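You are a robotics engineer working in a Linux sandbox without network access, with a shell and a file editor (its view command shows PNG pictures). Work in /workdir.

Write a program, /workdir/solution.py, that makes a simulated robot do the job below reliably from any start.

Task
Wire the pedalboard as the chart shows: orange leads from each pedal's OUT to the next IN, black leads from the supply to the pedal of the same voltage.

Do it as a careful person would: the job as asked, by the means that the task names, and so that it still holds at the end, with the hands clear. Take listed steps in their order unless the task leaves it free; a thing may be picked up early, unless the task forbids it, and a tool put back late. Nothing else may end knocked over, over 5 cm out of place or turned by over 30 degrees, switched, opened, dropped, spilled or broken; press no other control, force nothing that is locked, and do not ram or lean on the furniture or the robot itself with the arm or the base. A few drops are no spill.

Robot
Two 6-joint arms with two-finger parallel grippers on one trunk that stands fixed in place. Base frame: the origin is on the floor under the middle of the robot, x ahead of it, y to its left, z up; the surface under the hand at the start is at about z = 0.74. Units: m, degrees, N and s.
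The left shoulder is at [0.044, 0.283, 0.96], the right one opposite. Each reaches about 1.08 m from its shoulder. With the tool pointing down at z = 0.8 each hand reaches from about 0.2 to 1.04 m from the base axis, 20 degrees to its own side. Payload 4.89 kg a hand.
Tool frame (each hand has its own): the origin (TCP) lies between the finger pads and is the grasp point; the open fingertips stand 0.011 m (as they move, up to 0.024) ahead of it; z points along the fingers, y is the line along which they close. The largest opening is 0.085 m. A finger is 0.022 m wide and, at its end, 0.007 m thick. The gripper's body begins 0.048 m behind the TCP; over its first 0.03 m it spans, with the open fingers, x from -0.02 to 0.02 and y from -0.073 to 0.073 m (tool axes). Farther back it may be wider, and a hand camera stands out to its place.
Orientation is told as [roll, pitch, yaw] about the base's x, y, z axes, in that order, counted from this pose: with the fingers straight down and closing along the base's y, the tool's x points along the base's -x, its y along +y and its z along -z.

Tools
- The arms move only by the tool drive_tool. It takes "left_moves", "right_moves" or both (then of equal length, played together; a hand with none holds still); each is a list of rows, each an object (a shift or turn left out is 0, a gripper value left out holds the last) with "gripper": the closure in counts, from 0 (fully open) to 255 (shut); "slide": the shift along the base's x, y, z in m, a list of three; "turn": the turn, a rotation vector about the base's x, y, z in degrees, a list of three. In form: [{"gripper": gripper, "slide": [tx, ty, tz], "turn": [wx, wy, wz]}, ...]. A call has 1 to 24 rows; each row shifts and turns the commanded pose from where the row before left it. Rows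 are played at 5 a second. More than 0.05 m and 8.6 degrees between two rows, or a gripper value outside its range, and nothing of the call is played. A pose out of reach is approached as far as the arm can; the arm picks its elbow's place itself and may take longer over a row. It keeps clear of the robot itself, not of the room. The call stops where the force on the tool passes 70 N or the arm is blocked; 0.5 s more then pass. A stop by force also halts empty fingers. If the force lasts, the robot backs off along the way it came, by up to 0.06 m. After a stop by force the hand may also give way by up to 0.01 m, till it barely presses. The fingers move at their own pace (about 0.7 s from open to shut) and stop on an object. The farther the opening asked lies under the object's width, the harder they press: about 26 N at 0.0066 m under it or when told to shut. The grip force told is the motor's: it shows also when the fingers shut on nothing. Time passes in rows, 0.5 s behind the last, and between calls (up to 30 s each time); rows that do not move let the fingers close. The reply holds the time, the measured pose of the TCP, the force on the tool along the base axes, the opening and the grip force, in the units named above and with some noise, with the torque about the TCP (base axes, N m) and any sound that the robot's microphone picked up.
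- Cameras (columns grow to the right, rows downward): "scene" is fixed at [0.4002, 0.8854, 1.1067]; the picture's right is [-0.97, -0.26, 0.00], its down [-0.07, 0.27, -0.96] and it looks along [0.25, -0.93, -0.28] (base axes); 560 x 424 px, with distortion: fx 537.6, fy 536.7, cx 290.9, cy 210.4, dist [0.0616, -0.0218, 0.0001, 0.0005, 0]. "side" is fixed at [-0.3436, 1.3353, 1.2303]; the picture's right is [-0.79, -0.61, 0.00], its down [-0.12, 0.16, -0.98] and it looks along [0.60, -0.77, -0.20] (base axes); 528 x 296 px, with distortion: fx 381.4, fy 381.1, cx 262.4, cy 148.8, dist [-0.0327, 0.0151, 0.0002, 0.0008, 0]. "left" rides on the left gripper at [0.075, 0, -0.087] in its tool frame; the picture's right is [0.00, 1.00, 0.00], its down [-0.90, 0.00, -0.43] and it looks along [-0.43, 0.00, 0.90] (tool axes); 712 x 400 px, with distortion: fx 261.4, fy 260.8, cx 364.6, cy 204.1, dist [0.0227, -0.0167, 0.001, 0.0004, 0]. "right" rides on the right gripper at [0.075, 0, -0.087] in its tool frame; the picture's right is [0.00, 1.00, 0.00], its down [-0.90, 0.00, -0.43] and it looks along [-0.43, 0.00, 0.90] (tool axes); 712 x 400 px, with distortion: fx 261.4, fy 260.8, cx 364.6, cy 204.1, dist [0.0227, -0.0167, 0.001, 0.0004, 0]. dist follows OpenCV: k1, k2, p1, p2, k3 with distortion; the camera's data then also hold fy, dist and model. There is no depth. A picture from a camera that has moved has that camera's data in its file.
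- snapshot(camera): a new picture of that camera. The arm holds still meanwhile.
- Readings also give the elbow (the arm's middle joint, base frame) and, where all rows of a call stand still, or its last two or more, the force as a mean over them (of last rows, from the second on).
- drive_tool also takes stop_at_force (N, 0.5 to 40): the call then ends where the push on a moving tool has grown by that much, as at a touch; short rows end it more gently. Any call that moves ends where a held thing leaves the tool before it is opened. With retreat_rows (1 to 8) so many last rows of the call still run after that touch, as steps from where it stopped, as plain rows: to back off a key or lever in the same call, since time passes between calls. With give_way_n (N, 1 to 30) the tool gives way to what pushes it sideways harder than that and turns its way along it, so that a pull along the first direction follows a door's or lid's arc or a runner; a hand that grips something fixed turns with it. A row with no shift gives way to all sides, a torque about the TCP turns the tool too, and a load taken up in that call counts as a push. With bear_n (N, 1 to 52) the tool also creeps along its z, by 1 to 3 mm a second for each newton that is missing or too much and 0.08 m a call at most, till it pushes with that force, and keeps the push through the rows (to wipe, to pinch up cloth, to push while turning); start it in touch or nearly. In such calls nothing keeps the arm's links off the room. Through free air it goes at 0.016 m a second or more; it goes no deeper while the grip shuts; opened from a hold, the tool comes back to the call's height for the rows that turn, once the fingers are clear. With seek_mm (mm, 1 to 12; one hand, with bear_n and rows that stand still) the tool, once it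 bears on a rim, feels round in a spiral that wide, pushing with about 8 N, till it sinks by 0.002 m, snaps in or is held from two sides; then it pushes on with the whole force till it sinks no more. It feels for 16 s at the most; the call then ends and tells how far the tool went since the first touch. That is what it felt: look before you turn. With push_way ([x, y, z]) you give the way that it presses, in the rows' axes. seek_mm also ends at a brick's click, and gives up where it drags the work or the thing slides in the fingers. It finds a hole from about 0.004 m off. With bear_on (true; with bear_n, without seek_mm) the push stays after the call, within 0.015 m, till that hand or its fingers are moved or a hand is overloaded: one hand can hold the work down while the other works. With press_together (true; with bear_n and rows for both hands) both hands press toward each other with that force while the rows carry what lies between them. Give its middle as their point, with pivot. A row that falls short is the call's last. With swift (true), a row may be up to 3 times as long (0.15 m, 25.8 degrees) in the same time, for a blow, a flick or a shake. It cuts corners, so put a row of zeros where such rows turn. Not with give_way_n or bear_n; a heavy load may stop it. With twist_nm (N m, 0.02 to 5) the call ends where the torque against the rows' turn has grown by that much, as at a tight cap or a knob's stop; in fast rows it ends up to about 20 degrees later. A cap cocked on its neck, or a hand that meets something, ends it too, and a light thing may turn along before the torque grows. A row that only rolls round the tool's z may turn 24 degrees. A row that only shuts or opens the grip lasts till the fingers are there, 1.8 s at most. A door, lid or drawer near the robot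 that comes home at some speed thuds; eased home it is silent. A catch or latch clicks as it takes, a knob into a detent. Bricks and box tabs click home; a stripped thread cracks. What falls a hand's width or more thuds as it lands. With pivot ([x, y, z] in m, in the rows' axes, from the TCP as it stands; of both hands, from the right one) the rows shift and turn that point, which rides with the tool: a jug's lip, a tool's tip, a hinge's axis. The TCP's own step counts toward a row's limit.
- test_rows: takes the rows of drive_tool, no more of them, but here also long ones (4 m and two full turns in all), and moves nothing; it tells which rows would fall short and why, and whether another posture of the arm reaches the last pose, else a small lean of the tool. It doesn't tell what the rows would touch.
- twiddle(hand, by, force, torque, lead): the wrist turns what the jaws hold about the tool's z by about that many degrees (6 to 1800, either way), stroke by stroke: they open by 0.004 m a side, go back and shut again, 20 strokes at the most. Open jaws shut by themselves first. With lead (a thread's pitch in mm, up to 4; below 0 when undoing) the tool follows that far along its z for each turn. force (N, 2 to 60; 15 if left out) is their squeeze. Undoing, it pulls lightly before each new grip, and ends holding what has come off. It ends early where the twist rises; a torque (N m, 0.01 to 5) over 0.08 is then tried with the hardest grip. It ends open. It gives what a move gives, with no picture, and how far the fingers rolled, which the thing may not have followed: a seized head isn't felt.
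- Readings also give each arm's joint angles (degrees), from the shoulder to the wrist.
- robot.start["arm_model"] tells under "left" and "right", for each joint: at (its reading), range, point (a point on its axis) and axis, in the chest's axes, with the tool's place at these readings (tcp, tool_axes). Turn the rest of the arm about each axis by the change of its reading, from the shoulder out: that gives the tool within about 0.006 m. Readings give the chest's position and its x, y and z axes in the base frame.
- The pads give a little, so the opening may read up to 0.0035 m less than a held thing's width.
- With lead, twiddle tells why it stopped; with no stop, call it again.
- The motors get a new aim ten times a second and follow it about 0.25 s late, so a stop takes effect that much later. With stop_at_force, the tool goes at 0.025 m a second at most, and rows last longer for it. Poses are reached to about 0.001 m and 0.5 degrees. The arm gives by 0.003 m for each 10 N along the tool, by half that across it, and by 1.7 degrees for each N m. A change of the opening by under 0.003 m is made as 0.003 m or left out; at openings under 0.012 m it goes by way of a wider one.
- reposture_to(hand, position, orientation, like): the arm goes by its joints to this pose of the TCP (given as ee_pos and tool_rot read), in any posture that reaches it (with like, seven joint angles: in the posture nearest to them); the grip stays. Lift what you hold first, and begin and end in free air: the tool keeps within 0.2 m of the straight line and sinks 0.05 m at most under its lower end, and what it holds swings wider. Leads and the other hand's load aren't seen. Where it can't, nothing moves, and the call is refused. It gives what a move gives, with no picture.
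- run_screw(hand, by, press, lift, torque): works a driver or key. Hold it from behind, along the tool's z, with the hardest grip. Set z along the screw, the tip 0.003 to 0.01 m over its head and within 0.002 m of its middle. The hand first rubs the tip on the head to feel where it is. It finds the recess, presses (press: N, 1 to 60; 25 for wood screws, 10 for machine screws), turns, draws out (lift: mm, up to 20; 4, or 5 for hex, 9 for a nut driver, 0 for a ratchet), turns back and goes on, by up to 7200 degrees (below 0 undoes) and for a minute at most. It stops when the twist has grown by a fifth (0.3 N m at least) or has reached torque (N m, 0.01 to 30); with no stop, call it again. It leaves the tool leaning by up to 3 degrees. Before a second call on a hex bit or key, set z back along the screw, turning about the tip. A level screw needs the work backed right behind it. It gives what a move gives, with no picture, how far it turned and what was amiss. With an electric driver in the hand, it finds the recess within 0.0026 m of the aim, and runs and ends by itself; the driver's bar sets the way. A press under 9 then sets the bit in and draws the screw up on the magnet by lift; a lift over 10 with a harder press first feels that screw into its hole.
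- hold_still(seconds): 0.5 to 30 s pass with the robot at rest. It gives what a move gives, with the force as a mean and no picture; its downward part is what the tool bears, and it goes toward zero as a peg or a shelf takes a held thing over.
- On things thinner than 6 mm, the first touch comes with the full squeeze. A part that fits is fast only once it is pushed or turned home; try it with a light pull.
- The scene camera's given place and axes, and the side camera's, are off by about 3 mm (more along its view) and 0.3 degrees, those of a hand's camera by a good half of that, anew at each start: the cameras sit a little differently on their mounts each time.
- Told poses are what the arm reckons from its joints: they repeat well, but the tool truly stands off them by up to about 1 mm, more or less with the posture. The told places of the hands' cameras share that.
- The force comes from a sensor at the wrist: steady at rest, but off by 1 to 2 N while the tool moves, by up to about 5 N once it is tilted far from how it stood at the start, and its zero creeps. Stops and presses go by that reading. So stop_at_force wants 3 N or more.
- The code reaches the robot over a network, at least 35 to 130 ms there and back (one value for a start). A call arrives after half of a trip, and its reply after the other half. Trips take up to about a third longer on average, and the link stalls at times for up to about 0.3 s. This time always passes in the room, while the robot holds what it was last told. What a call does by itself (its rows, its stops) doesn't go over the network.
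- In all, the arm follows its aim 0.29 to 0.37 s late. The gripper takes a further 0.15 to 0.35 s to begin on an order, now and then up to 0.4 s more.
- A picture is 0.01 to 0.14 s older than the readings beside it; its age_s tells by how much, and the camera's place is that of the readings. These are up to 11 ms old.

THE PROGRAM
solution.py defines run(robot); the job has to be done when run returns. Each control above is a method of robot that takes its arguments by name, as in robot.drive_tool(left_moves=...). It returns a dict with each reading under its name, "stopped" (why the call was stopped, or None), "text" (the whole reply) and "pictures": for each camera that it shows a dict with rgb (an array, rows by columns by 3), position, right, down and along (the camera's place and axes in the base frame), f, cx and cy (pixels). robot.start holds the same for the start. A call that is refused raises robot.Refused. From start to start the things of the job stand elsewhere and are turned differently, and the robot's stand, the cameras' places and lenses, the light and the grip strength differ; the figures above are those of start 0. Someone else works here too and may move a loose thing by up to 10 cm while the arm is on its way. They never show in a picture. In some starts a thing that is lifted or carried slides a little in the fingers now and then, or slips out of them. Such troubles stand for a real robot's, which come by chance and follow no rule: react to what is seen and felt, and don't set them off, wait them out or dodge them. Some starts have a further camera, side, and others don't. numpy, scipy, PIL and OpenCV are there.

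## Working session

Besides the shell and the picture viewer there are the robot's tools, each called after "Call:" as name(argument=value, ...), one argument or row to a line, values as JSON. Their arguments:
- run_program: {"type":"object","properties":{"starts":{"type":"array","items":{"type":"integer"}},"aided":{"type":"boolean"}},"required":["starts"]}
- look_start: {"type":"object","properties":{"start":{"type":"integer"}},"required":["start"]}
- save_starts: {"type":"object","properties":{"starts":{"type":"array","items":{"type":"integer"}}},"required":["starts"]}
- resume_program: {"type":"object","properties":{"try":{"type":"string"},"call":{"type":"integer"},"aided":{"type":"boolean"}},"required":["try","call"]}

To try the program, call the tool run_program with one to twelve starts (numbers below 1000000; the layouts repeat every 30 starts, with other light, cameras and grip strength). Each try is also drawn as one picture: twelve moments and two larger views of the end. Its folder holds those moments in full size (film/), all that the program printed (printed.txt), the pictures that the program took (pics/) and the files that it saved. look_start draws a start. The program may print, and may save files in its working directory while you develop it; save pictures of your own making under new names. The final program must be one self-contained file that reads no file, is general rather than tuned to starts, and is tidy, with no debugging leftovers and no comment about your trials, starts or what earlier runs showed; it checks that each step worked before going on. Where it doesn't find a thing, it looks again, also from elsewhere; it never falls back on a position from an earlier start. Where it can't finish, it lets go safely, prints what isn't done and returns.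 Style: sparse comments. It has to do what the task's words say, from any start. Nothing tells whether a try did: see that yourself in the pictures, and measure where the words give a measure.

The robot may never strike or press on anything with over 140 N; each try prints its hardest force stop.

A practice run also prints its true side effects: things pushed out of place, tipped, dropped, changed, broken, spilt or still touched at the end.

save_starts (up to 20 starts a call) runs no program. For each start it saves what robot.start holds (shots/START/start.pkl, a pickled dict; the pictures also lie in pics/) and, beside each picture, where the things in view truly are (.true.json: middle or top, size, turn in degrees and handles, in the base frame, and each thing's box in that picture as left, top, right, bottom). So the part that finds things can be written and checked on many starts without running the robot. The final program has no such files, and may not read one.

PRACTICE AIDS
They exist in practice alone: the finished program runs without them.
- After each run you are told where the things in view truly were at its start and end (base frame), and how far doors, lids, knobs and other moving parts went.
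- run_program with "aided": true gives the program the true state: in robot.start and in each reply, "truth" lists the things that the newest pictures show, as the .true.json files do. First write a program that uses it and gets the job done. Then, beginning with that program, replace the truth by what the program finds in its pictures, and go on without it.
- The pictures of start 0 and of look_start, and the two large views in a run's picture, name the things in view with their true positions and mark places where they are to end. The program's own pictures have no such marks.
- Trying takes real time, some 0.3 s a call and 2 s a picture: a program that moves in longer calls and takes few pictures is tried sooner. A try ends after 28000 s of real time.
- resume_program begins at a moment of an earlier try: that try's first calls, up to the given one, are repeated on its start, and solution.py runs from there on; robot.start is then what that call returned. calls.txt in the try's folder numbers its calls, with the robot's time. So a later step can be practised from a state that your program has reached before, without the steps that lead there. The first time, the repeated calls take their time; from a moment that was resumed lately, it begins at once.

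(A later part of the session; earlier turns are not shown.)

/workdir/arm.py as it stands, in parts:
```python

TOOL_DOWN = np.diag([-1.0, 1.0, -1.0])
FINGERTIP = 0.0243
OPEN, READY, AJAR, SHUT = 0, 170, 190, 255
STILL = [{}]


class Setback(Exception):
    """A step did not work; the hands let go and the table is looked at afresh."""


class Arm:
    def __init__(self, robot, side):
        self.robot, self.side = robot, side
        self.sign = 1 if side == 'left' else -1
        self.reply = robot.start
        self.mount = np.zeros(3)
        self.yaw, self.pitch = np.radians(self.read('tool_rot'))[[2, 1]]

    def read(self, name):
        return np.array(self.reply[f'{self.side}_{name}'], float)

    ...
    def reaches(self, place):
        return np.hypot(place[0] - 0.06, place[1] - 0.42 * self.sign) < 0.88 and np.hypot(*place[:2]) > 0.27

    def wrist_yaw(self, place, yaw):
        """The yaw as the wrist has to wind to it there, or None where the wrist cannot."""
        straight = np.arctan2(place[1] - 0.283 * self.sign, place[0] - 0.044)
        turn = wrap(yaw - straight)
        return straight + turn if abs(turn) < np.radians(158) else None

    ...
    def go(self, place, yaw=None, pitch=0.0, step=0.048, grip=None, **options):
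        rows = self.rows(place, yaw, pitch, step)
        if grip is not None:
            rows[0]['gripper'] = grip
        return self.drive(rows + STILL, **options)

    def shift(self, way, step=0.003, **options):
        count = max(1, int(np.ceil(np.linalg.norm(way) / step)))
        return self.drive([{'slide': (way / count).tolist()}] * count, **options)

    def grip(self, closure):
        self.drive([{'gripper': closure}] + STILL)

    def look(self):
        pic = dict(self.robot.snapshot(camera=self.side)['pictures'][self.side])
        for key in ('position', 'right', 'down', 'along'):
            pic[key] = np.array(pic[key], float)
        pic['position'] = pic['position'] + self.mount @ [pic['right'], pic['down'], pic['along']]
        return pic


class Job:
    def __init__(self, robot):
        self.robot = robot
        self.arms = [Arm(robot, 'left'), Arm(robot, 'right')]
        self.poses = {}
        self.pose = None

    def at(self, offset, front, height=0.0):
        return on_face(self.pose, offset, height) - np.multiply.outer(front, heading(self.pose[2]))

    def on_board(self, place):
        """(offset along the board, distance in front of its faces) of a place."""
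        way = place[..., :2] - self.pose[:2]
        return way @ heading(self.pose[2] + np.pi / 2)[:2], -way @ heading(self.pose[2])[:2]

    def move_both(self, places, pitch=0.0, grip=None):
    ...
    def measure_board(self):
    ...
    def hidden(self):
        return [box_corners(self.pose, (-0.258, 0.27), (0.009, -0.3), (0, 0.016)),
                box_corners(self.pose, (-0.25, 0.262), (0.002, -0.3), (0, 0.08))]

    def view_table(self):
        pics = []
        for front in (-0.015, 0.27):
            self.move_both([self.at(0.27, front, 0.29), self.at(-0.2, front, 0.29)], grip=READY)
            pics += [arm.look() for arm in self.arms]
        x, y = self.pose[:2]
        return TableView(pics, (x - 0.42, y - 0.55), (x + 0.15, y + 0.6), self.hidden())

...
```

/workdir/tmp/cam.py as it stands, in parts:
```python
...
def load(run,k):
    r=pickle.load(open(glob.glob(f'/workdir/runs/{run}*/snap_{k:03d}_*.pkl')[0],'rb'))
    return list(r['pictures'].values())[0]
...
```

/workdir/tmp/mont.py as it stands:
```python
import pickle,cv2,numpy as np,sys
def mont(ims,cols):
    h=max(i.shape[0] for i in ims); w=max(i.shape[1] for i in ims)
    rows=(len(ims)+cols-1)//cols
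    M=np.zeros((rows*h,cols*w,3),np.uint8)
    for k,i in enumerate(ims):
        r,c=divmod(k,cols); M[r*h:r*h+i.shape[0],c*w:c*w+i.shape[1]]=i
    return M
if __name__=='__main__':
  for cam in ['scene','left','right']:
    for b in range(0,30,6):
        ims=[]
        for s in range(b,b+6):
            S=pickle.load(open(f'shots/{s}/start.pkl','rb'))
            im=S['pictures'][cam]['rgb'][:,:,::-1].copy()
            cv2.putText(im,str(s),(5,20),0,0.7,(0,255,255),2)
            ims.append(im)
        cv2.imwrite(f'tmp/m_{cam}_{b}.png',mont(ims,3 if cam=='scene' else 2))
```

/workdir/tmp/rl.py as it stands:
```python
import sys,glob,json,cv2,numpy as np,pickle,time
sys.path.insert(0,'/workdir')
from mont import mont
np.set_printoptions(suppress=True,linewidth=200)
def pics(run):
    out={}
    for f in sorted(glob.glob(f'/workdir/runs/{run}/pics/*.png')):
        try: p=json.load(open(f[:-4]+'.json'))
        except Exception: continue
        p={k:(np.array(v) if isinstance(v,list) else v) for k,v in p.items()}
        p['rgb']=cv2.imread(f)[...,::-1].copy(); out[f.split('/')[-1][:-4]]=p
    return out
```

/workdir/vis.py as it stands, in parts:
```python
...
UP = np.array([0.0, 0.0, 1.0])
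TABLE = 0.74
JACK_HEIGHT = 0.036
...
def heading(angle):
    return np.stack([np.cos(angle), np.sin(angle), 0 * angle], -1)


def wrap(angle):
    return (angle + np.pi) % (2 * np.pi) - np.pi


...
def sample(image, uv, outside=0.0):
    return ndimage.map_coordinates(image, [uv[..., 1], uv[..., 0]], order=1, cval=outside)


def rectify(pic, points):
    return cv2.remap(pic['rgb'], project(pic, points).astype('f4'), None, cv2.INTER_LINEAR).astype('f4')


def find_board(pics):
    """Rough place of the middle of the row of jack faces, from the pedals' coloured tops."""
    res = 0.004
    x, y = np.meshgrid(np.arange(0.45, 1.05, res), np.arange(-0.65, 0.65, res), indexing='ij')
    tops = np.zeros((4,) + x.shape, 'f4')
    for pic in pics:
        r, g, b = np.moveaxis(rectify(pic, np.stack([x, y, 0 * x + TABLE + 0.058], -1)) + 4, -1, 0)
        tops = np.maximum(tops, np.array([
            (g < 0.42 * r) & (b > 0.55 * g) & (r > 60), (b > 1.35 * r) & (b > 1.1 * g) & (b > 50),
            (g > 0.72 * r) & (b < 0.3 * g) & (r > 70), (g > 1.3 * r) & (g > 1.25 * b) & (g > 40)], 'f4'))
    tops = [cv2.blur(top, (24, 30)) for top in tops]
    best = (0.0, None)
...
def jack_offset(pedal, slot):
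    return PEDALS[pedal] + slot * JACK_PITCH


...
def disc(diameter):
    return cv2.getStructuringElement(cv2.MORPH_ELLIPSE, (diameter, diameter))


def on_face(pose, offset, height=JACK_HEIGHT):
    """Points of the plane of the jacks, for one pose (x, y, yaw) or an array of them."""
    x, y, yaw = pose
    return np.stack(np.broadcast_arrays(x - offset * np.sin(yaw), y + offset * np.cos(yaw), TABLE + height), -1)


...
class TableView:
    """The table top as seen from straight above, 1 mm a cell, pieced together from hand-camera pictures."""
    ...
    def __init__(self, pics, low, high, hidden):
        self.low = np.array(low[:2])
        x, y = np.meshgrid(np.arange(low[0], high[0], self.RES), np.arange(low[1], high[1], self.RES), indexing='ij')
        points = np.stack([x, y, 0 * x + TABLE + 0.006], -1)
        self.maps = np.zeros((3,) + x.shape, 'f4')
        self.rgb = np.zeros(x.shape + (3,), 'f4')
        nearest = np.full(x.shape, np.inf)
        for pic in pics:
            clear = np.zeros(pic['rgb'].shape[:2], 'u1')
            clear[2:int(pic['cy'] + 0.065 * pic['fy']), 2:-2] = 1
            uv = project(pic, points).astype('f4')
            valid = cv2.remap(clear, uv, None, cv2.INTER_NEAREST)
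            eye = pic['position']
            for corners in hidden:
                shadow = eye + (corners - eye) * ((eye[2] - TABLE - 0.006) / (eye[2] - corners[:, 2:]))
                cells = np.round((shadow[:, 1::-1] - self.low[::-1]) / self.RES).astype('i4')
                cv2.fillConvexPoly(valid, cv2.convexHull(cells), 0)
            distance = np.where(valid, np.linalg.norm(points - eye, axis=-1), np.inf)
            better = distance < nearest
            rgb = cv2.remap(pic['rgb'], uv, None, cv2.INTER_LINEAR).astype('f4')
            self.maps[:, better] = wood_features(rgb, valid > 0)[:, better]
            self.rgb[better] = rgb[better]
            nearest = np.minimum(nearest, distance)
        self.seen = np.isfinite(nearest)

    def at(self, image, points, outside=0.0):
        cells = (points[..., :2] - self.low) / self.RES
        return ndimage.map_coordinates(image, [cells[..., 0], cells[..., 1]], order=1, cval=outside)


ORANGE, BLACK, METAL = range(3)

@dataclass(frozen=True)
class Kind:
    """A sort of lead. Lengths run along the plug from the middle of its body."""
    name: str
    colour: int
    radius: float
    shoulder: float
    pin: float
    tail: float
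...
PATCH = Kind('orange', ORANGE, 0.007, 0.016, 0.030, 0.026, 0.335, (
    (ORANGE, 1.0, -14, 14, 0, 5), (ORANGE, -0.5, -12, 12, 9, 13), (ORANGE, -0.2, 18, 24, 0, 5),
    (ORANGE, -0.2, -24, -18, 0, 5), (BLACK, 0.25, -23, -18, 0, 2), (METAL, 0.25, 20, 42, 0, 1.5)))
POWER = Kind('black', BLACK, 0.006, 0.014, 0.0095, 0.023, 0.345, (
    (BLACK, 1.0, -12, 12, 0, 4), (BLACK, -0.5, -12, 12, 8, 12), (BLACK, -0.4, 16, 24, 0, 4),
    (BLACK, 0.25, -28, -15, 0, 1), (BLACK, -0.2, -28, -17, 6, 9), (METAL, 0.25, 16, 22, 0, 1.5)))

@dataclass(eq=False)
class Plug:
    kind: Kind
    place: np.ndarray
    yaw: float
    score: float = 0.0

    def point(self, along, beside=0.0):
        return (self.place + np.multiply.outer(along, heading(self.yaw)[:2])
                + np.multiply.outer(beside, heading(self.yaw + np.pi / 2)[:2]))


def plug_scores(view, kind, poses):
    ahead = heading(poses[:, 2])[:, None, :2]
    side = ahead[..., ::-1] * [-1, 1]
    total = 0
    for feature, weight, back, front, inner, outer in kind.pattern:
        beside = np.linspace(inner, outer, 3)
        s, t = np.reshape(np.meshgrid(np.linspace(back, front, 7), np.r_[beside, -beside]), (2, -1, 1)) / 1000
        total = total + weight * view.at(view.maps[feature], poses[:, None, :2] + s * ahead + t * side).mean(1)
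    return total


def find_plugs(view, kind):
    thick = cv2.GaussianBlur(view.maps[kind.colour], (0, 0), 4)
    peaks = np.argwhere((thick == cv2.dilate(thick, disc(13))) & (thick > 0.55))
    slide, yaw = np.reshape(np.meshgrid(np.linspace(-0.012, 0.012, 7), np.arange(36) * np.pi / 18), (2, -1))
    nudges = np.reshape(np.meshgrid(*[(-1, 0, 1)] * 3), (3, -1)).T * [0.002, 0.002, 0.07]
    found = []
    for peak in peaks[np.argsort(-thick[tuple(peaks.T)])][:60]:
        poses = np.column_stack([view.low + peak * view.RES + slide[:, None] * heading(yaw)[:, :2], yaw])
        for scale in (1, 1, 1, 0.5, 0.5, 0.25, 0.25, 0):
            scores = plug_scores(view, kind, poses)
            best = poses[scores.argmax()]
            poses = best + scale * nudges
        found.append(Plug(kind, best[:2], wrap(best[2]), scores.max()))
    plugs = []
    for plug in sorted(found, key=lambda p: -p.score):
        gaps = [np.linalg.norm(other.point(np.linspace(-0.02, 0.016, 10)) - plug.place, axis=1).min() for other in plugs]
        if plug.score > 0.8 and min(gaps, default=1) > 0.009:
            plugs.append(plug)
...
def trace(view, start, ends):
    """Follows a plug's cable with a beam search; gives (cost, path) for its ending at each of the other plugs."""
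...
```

```bash
cd /workdir; python3 - <<'E'
s=open('vis.py').read()
s=s.replace('''        self.seen = np.isfinite(nearest)
''','''        self.seen = np.isfinite(nearest)
        self.eyes = np.array([pic['position'] for pic in pics])
''')
s=s.replace('''order=1, cval=outside)


ORANGE''','''order=1, cval=outside)

    def apparent(self, point):
        """Where a point above the table shows in this view."""
        eye = self.eyes[np.linalg.norm(self.eyes - point, axis=1).argmin()]
        return (eye + (point - eye) * (eye[2] - TABLE - 0.006) / (eye[2] - point[2]))[:2]

    def room(self, without=(), level=0.45):
        """Each cell's distance from anything on the table, leaving out strokes given as (points, half width)."""
        busy = (self.maps.max(0) > level).astype('u1')
        for points, half in without:
            cells = np.round((np.asarray(points) - self.low) / self.RES).astype('i4')[:, ::-1]
            cv2.polylines(busy, [cells], False, 0, int(2 * half / self.RES))
        busy = cv2.morphologyEx(busy, cv2.MORPH_OPEN, np.ones((2, 2), 'u1'))
        return ndimage.distance_transform_edt((busy == 0) & self.seen) * self.RES


ORANGE''')
s=s.replace('''    score: float = 0.0

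''','''    score: float = 1.3
    jack: float = None

    def outline(self):
        kind = self.kind
        return [(self.point(np.array([-kind.tail + 0.008, kind.shoulder - 0.004])), kind.radius + 0.005),
                (self.point(np.array([-kind.tail - 0.008, kind.shoulder + kind.pin])), 0.007)]

''')
s+='''

@dataclass(eq=False)
class Lead:
    ends: list
    cable: np.ndarray

    def other(self, plug):
        return next((end for end in self.ends if end is not plug), None)

    def cable_from(self, plug, length):
        return (self.cable if plug is self.ends[0] else self.cable[::-1])[:int(length / 0.005)]


def pair_up(view, plugs, count, before):
    """The likeliest leads among these plugs, by their cables and by the pairs that were seen before."""
    traces = [trace(view, plug, plugs) for plug in plugs]
    options = {}
    for i, j in itertools.combinations(range(len(plugs)), 2):
        a, b = (i, j) if traces[i][j][0] < traces[j][i][0] else (j, i)
        cost, cable = traces[a][b]
        ends = [plugs[a], plugs[b]]
        stayed = max((sum(any(np.linalg.norm(end.place - old.place) < 0.015 for old in lead.ends) for end in ends)
                      for lead in before), default=0)
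        apart = np.linalg.norm(ends[0].place - ends[1].place)
        cost = min(cost, 45 + 50 * apart) - 25 * (stayed == 2) + 100 * (apart > 0.42)
        options[i, j] = (cost, Lead(ends, cable))
    for i, plug in enumerate(plugs):
        options[i, i] = (75, Lead([plug], plug.point(np.full(2, -plug.kind.tail))))

    def best(left, wanted):
        if not wanted or not left:
            return 150 * wanted + 1000 * sum(plugs[i].jack is not None for i in left), []
        i = left[0]
        cost, leads = best(left[1:], wanted)
        choices = [(cost + 1000 * (plugs[i].jack is not None), leads)]
        for j in left:
            cost, leads = best([k for k in left if k not in (i, j)], wanted - 1)
            own, lead = options[i, j]
            doubt = sum(80 * max(1.15 - end.score, 0) for end in lead.ends)
            choices.append((cost + own + doubt, leads + [lead]))
        return min(choices, key=lambda choice: choice[0])

    return best(list(range(len(plugs))), count)[1]
'''
open('vis.py','w').write(s)

s=open('arm.py').read()
s=s[:s.index('    def view_table')]
s=s.replace("TOOL_DOWN = np.diag([-1.0, 1.0, -1.0])\n","")
s=s.replace("FINGERTIP = 0.0243\n","FINGERTIP = 0.0243\nGRIP_BACK = 0.016\nCARRY = TABLE + 0.076\nHOVER = TABLE + 0.13\n")
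s=s.replace('''class Setback''','''CHART = (
    (PATCH, jack_offset('AMP', 0), jack_offset('ECHO', -1)),
    (PATCH, jack_offset('ECHO', 1), jack_offset('CHORUS', -1)),
    (PATCH, jack_offset('CHORUS', 1), jack_offset('FUZZ', -1)),
    (POWER, jack_offset('ECHO', 0), jack_offset('SUPPLY', 0)),
    (POWER, jack_offset('SUPPLY', -1), jack_offset('CHORUS', 0)),
    (POWER, jack_offset('SUPPLY', 1), jack_offset('FUZZ', 0)))


class Setback''')
s=s.replace('''        self.pose = None

''','''        self.pose = None
        self.filled = set()
        self.towed = set()
        self.leads = {PATCH: [], POWER: []}
        self.view = None
        self.fuss = 0

''')
s+='''    def survey(self, aside=0.0):
        pics = []
        for front in (-0.015, 0.27):
            self.move_both([self.at(0.27 + aside, front, 0.29), self.at(-0.2 + aside, front, 0.29)], grip=READY)
            pics += [arm.look() for arm in self.arms]
        self.read_table(pics)

    def read_table(self, pics):
        x, y = self.pose[:2]
        view = self.view = TableView(pics, (x - 0.41, y - 0.58), (x + 0.15, y + 0.62), self.hidden())
        on_mat = ndimage.distance_transform_edt(cv2.morphologyEx(
            (view.maps[[BLACK, METAL]].max(0) > 0.5).astype('u1'), cv2.MORPH_CLOSE, disc(5))) * view.RES
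        for kind in (PATCH, POWER):
            wires = [wire[1:] for wire in CHART if wire[0] is kind]
            seated = {jack: Plug(kind, view.apparent(self.at(jack, kind.shoulder, JACK_HEIGHT)), self.pose[2], jack=jack)
                      for wire in wires for jack in wire if jack in self.filled}
            plugs = [plug for plug in find_plugs(view, kind) if view.at(on_mat, plug.place[None])[0] < 0.06
                     and all(np.linalg.norm(plug.place - other.place) > 0.016 for other in seated.values())]
            open_wires = [wire for wire in wires if not self.filled.issuperset(wire)]
            anchors = [seated[jack] for wire in open_wires for jack in wire if jack in seated]
            plugs = anchors + plugs[:2 * len(open_wires) + 2 - len(anchors)]
            self.leads[kind] = pair_up(view, plugs, len(open_wires), self.leads[kind])

    def room_for(self, lead, plug, cable=0.0):
        strokes = plug.outline() + ([(lead.cable_from(plug, cable), 0.006)] if cable else [])
        return self.view.room(strokes)

    def hindrance(self, plug):
        """0 for a plug that lies free, 1 with something beside or under it, 2 where the hand has no room."""
        offset, front = self.on_board(plug.place)
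        corner = np.array([max(abs(offset - 0.006) - 0.256, 0), max(front, 0)])
        if not corner.any():
            return 2
        across = abs(np.sin(plug.yaw - self.pose[2] + np.arctan2(corner[0], corner[1]) * np.sign(offset)))
        if np.linalg.norm(corner) < 0.03 + 0.026 * across:
            return 2
        if any(abs(offset - jack) < 0.04 for jack in self.filled) and front < 0.075:
            return 2
        return int(self.view.at(self.view.room(plug.outline(), 0.6), plug.point(np.array([-0.008, 0, 0.008]))).min() < 0.019)

    def arm_for(self, plug, goal):
        """The arm to take a plug to a goal, and whether it can hold it there the right way round."""
        def fit(arm):
            return (arm.reaches(plug.place), arm.reaches(goal), arm.wrist_yaw(plug.place, plug.yaw) is not None,
                    arm.sign * (plug.place[1] + goal[1]))
        arm = max(self.arms, key=fit)
        return arm, all(fit(arm)[:3])

    def pick(self, arm, plug):
        """Takes a plug by its body from above; tells whether it sits squarely in the fingers."""
        kind = plug.kind
        flip = 0.0 if arm.wrist_yaw(plug.place, plug.yaw) is not None else np.pi
        yaw = arm.wrist_yaw(plug.place, plug.yaw + flip)
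        idle = self.arms[arm is self.arms[0]]
        idle.go(np.array([0.36, 0.5 * idle.sign, TABLE + 0.32]))
        arm.go(np.append(plug.place + 0.02 * heading(yaw)[:2], HOVER), yaw, grip=READY)
        view = TableView([arm.look()], plug.place - 0.1, plug.place + 0.1, self.hidden())
        near = [p for p in find_plugs(view, kind) if np.linalg.norm(p.place - plug.place) < 0.015]
        if not near:
            raise Setback('the plug is no longer there')
        turn = wrap(near[0].yaw - plug.yaw)
        plug.place, plug.yaw = near[0].place, near[0].yaw
        if abs(turn) > 0.5:
            raise Setback('the plug lies another way round')
        beside = view.at(view.room(plug.outline(), 0.6), plug.point(np.array([-0.008, 0, 0.008]))).min()
        spot = plug.point(kind.shoulder - GRIP_BACK)
        level = TABLE + FINGERTIP + (0.0012 if beside > 0.019 else 0.0035)
        arm.go(np.append(spot, level + 0.045), yaw + turn)
        arm.go(np.append(spot, level + 0.015))
        arm.go(np.append(spot, level), step=0.005, stop_at_force=5)
        arm.grip(SHUT)
        print(f'  pick {arm.side} beside {beside:.3f} z {arm.place[2] - level:.4f} width {arm.width} flip {flip:.0f}')
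        if arm.width < kind.radius:
            raise Setback('the fingers missed the plug')
        self.held = Hold(kind, arm.place[2], flip)
        return arm.place[2] - level < 0.0015 and abs(arm.width - 2 * kind.radius + 0.0002) < 0.001

    def carry(self, arm, place, yaw=None, force=7):
        arrived = arm.go(np.append(place[:2], CARRY), yaw, step=0.02, stop_at_force=force)
        if arm.width < self.held.kind.radius:
            raise Setback('the plug slipped out of the fingers')
        if not arrived:
            raise Setback('the cable caught')

    def lift(self, arm, force=7):
        """Raises the held plug and brings it out to where it can swing clear of the board."""
        self.carry(arm, arm.place, force=force)
        offset, front = self.on_board(arm.place)
        if front < 0.08:
            self.carry(arm, self.at(offset, 0.085), force=force)

    def put_down(self, arm):
        if arm.width > self.held.kind.radius:
            arm.go(np.append(arm.place[:2], self.held.level + 0.0005), step=0.005, stop_at_force=4)
        self.release(arm, READY)

    def release(self, arm, closure):
        arm.grip(closure)
        self.held = None
        arm.go(np.append(arm.place[:2], HOVER + 0.03))

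    def lay(self, arm, place, yaw):
        turned = [arm.wrist_yaw(place, yaw + self.held.flip + np.radians(d)) for d in (0, 25, -25, 50, -50)]
        self.carry(arm, place, next(yaw for yaw in turned if yaw is not None))
        self.put_down(arm)

    def choose_spot(self, arm, room, kind, yaw, cost):
        """The cheapest place with room for a plug and the fingers; cost is a function of (offset, front)."""
        offset, front = np.reshape(np.meshgrid(np.arange(-0.5, 0.5, 0.01), np.arange(0.08, 0.365, 0.01)), (2, -1))
        places = self.at(offset, front)[:, :2]
        total = cost(offset, front) + 10 * np.array([not arm.reaches(place) for place in places])
        for along, need in ((-kind.tail, 0.014), (0, 0.032), (kind.shoulder + kind.pin / 2, 0.014)):
            total += 12 * np.maximum(need - self.view.at(room, places + along * heading(yaw)[:2]), 0)
        return places[total.argmin()]

    def resting_cost(self, kind, first, second):
        """How badly a lead's free plug lies while its other plug goes into the first jack; 0 where it lies well."""
        def cost(offset, front):
            aside = (offset - first) * np.sign(second - first)
            (near, far), least = ((0.08, 0.17), 0.07) if kind is PATCH else ((0.23, 0.29), 0.03)
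            return (np.maximum(least - aside, 0) + np.maximum(near - front, 0) + np.maximum(front - far, 0)
                    + np.maximum(np.hypot(aside, front) - (0.25 if kind is PATCH else 0.3), 0))
        return cost

    def stage(self, arm, lead, plug, first, second, room=None):
        """Lays the held plug where it can wait for the second jack."""
        kind = plug.kind
        rest = self.resting_cost(kind, first, second)
        side = np.sign(second - first)
        best = (first + side * 0.12, 0.11) if kind is PATCH else (first + side * 0.08, 0.255)
        yaw = self.pose[2] + side * np.radians(45 if kind is PATCH else 80)
        room = self.room_for(lead, plug, 0.2) if room is None else room
        place = self.choose_spot(arm, room, kind, yaw,
                                 lambda o, f: 4 * rest(o, f) + 0.5 * np.hypot(o - best[0], f - best[1]))
        self.lay(arm, place, yaw)

    def tow(self, lead, plug, wire):
        """Draws a whole lead away from the board by one plug, so that the other comes out where it can be taken."""
        other = lead.other(plug)
        start = other.place if other else plug.place
        room = self.view.room([stroke for end in lead.ends for stroke in end.outline()] + [(lead.cable, 0.006)])
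        ways = []
        for arm, angle in itertools.product(self.arms, np.radians(np.arange(-55, 56, 5))):
            way = heading(self.pose[2] + np.pi + angle)[:2]
            drag = max(0.09 - self.on_board(start)[1], 0.03) / np.cos(angle)
            for drag in drag + np.arange(0, 0.061, 0.015):
                end, goal = start + drag * way, start + (drag + 0.365) * way
                path = start + np.linspace(0.03, drag + 0.3, 30)[:, None] * way
                cost = (20 * np.maximum(0.035 - self.view.at(room, end[None])[0], 0) + 2 * drag + 0.2 * abs(angle)
                        + 0.5 * np.mean(self.view.at(room, path, 1.0) < 0.01) - 0.2 * arm.sign * (start[1] + goal[1]))
                offset, front = self.on_board(goal)
                if arm.reaches(plug.place) and arm.reaches(goal) and abs(offset) < 0.52 and front < 0.45:
                    ways.append((cost, arm, way, end, goal))
        if not ways:
            raise Setback('there is no room to draw the lead out')
        _, arm, way, end, goal = min(ways, key=lambda choice: choice[0])
        self.pick(arm, plug)
        force = 18
        self.lift(arm, force)
        turn = np.clip(wrap(np.arctan2(way[1], way[0]) - plug.yaw), -1.5, 1.5)
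        yaw = next(arm.yaw + part * turn for part in (1, 0.8, 0.6, 0.4, 0.2, 0)
                   if not part or all(abs((arm.wrist_yaw(place, arm.yaw + part * turn) or 99) - arm.yaw - part * turn) < 0.01
                                      for place in (arm.place, goal)))
        self.carry(arm, (2 * arm.place[:2] + goal) / 3, yaw, force)
        self.carry(arm, goal, force=force)
        self.towed.add(wire)
        x, y = np.indices(room.shape) * self.view.RES + self.view.low[:, None, None]
        for along in np.linspace(-0.04, 0.12, 9):
            trail = end + along * way
            room = np.minimum(room, np.hypot(x - trail[0], y - trail[1]) - 0.02)
        self.stage(arm, lead, plug, *wire[1:], room)

    def insert(self, arm, jack):
        kind = self.held.kind
        pose = self.poses[arm]
        inward = heading(pose[2])
        mouth = on_face(pose, jack) + (self.held.level - TABLE - kind.radius) * UP - (GRIP_BACK + kind.pin) * inward
        self.carry(arm, self.at(jack, 0.1), pose[2])
        self.carry(arm, mouth - 0.009 * inward)
        if not arm.go(mouth - 0.009 * inward + 0.0005 * UP, step=0.005, stop_at_force=6):
            raise Setback('something is in the way of the jack')
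        for rise in (0.0005, 0.0035, -0.0025):
            for _ in range(2):
                arm.go(mouth - 0.009 * inward + rise * UP, pose[2], step=0.005)
            rest = arm.read('ft_force') @ inward
            arm.shift((kind.pin + 0.017) * inward, step=0.003, stop_at_force=8)
            heard, log = 'snap' in arm.reply['text'], []
            while not heard:
                depth, push = (arm.place - mouth) @ inward, rest - arm.read('ft_force') @ inward
                log.append(f'{depth * 1e3:.1f}:{push:.0f}')
                if depth < kind.pin - 0.021 or depth > kind.pin + 0.008 or push > (23 if kind is PATCH else 18):
                    break
                arm.shift((0.005 if push < 5 else 0.003) * inward)
                heard = 'snap' in arm.reply['text']
            print(f'  insert {jack:.3f} rise {rise} heard {heard} depth {(arm.place - mouth) @ inward * 1e3:.1f}', *log)
            if heard:
                arm.shift(0.001 * inward)
                arm.shift(-0.0002 * np.clip(rest - arm.read('ft_force') @ inward, 0, 20) * inward)
                self.filled.add(jack)
                self.release(arm, AJAR)
                return
            arm.shift(-((arm.place - mouth) @ inward + 0.012) * inward, step=0.005)
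        raise Setback('the plug would not go in')

    def plug_in(self, lead, plug, first, second, jack):
        """Takes a plug to its jack or, if it cannot be held squarely, lays it out better."""
        arm, handy = self.arm_for(plug, self.at(jack, 0.03))
        square = self.pick(arm, plug)
        self.lift(arm)
        if handy and (square and not self.hindrance(plug) or self.fuss > 1):
            return self.insert(arm, jack)
        self.fuss += 1
        if jack == second:
            return self.stage(arm, lead, plug, first, second)
        self.stage(arm, lead, plug, second, first)

    def clear_away(self, wire):
        """Moves a black plug out from where this orange lead will hang; tells whether there was one."""
        for lead in self.leads[POWER]:
            for plug in sorted(lead.ends, key=lambda p: (self.hindrance(p), -self.on_board(p.place)[1])):
                offset, front = self.on_board(plug.place)
                if wire[1] - 0.08 < offset < wire[2] + 0.09 and front < 0.23 and self.hindrance(plug) < 2:
                    arm, _ = self.arm_for(plug, self.at(offset, 0.33))
                    yaw = self.pose[2] + np.radians(100) * np.sign(wrap(plug.yaw - self.pose[2]))
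                    place = self.choose_spot(arm, self.room_for(lead, plug, 0.15), POWER, yaw, lambda o, f: (
                        0.3 * abs(o - offset) + 0.5 * abs(f - 0.33) + 5 * np.maximum(0.26 - f, 0)))
                    print('clear', np.round((offset, front), 3), '->', np.round(self.on_board(place), 3))
                    self.pick(arm, plug)
                    self.lift(arm)
                    self.lay(arm, place, yaw)
                    return True
        return False

    def advance(self, wire):
        """Makes the next move toward having this wire of the chart in place."""
        kind, jacks = wire[0], wire[1:]
        if self.filled.intersection(jacks):
            first, second = jacks if jacks[0] in self.filled else jacks[::-1]
            lead = next(lead for lead in self.leads[kind] if any(end.jack == first for end in lead.ends))
            plug = next((end for end in lead.ends if end.jack is None), None)
            if plug is None or self.hindrance(plug) == 2:
                raise Setback('the free plug cannot be taken')
            print('second', np.round(self.on_board(plug.place), 3), round(np.degrees(plug.yaw)), self.hindrance(plug))
            return self.plug_in(lead, plug, first, second, second)
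        if kind is PATCH and self.clear_away(wire):
            return
        loose = [lead for lead in self.leads[kind] if all(end.jack is None for end in lead.ends)]
        if not loose:
            raise Setback(f'no loose {kind.name} lead was found')
        lead = min(loose, key=lambda lead: np.mean([self.on_board(end.place)[0] for end in lead.ends]))
        hindrance = {end: self.hindrance(end) for end in lead.ends}
        print(kind.name, [(np.round(self.on_board(e.place), 3).tolist(), round(np.degrees(e.yaw)), hindrance[e]) for e in lead.ends])
        if len(lead.ends) < 2 or 2 in hindrance.values() or kind is PATCH and wire not in self.towed:
            print('tow')
            return self.tow(lead, min(lead.ends, key=lambda end: (hindrance[end], -self.on_board(end.place)[1])), wire)
        cost, waiting, first, second = min(
            ((self.resting_cost(kind, *order)(*self.on_board(end.place)) + 0.02 * hindrance[end], end, *order)
             for end in lead.ends for order in (jacks, jacks[::-1])), key=lambda choice: choice[0])
        if cost < 0.015 or self.fuss > 2:
            print('first', first)
            return self.plug_in(lead, lead.other(waiting), first, second, first)
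        self.fuss += 1
        plug = max(lead.ends, key=lambda end: self.on_board(end.place)[0] - 0.1 * hindrance[end])
        print('stage')
        arm, _ = self.arm_for(plug, self.at(jacks[1], 0.2))
        self.pick(arm, plug)
        self.lift(arm)
        self.stage(arm, lead, plug, *jacks)

    def let_go(self):
        for arm in self.arms:
            if self.held and arm.place[2] < HOVER:
                offset, front = self.on_board(arm.place)
                if front < 0.1 and arm.width > self.held.kind.radius:
                    arm.go(np.append(arm.place[:2], CARRY), step=0.02, stop_at_force=7)
                    arm.go(self.at(offset, 0.11, CARRY - TABLE), step=0.02, stop_at_force=7)
                self.put_down(arm)
            elif arm.place[2] < HOVER:
                self.release(arm, READY)

    def wire_up(self):
        self.measure_board()
        stalled = 0
        while stalled < 10:
            wire = next((wire for wire in CHART if not self.filled.issuperset(wire[1:])), None)
            if wire is None:
                break
            done = len(self.filled)
            try:
                self.survey()
                self.advance(wire)
            except Setback as setback:
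                print('Setback:', setback)
                self.let_go()
            stalled += 1
            if len(self.filled) > done:
                stalled = self.fuss = 0
        self.survey()


def run(robot):
    job = Job(robot)
    job.wire_up()
    print('filled', len(job.filled))
'''
s=s.replace("class Arm:",'''@dataclass
class Hold:
    kind: Kind
    level: float
    flip: float


class Arm:''').replace("        self.view = None\n","        self.view = None\n        self.held = None\n")
open('arm.py','w').write(s)
E
cat vis.py arm.py > solution.py; cd tmp; cat > v10.py <<'E'
from rl import *
from solution import *
import types
D=pickle.load(open('D.pkl','rb'))
for s in (2,3,5,8):
    P,pose=D[s]
    j=Job(types.SimpleNamespace(start=pickle.load(open(f'../shots/{s}/start.pkl','rb')))); j.pose=pose
    t0=time.time(); j.read_table([P[k] for k in (1,2,3,4)])
    for k in (PATCH,POWER):
        print(s,[[(tuple(int(1e3*v) for v in j.on_board(e.place)),j.hindrance(e)) for e in l.ends] for l in j.leads[k]])
    print(time.time()-t0)
E
python3 v10.py
```

```text
2 [[((55, 57), 1), ((66, 100), 1)], [((-198, 80), 0), ((-193, 38), 2)], [((205, 106), 0), ((217, 66), 0)]]
2 [[((337, 128), 0), ((353, 167), 0)], [((-165, 165), 0), ((-175, 207), 0)], [((22, 169), 0), ((-1, 203), 0)]]
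2.7353596687316895
3 [[((62, 86), 1), ((58, 45), 2)], [((211, 85), 1), ((201, 44), 2)], [((-182, 95), 0), ((-188, 53), 2)]]
3 [[((-205, 145), 0), ((-184, 181), 0)], [((329, 161), 0), ((341, 122), 0)], [((2, 143), 0), ((23, 179), 0)]]
2.4291722774505615
5 [[((349, 23), 1), ((340, -5), 1)], [((-171, 92), 0), ((-180, 51), 2)], [((108, 80), 0), ((109, 38), 2)]]
5 [[((-189, 184), 0), ((-185, 142), 0)], [((141, 172), 0), ((145, 130), 0)], [((304, 208), 0), ((330, 175), 0)]]
2.390294313430786
8 [[((13, 57), 0), ((-2, 96), 0)], [((340, 54), 0), ((362, 90), 0)], [((-184, 82), 0), ((-187, 40), 2)]]
8 [[((-110, 265), 0), ((-97, 224), 1)], [((48, 197), 0), ((57, 238), 0)], [((220, 301), 0), ((244, 266), 0)]]
2.4223763942718506
```

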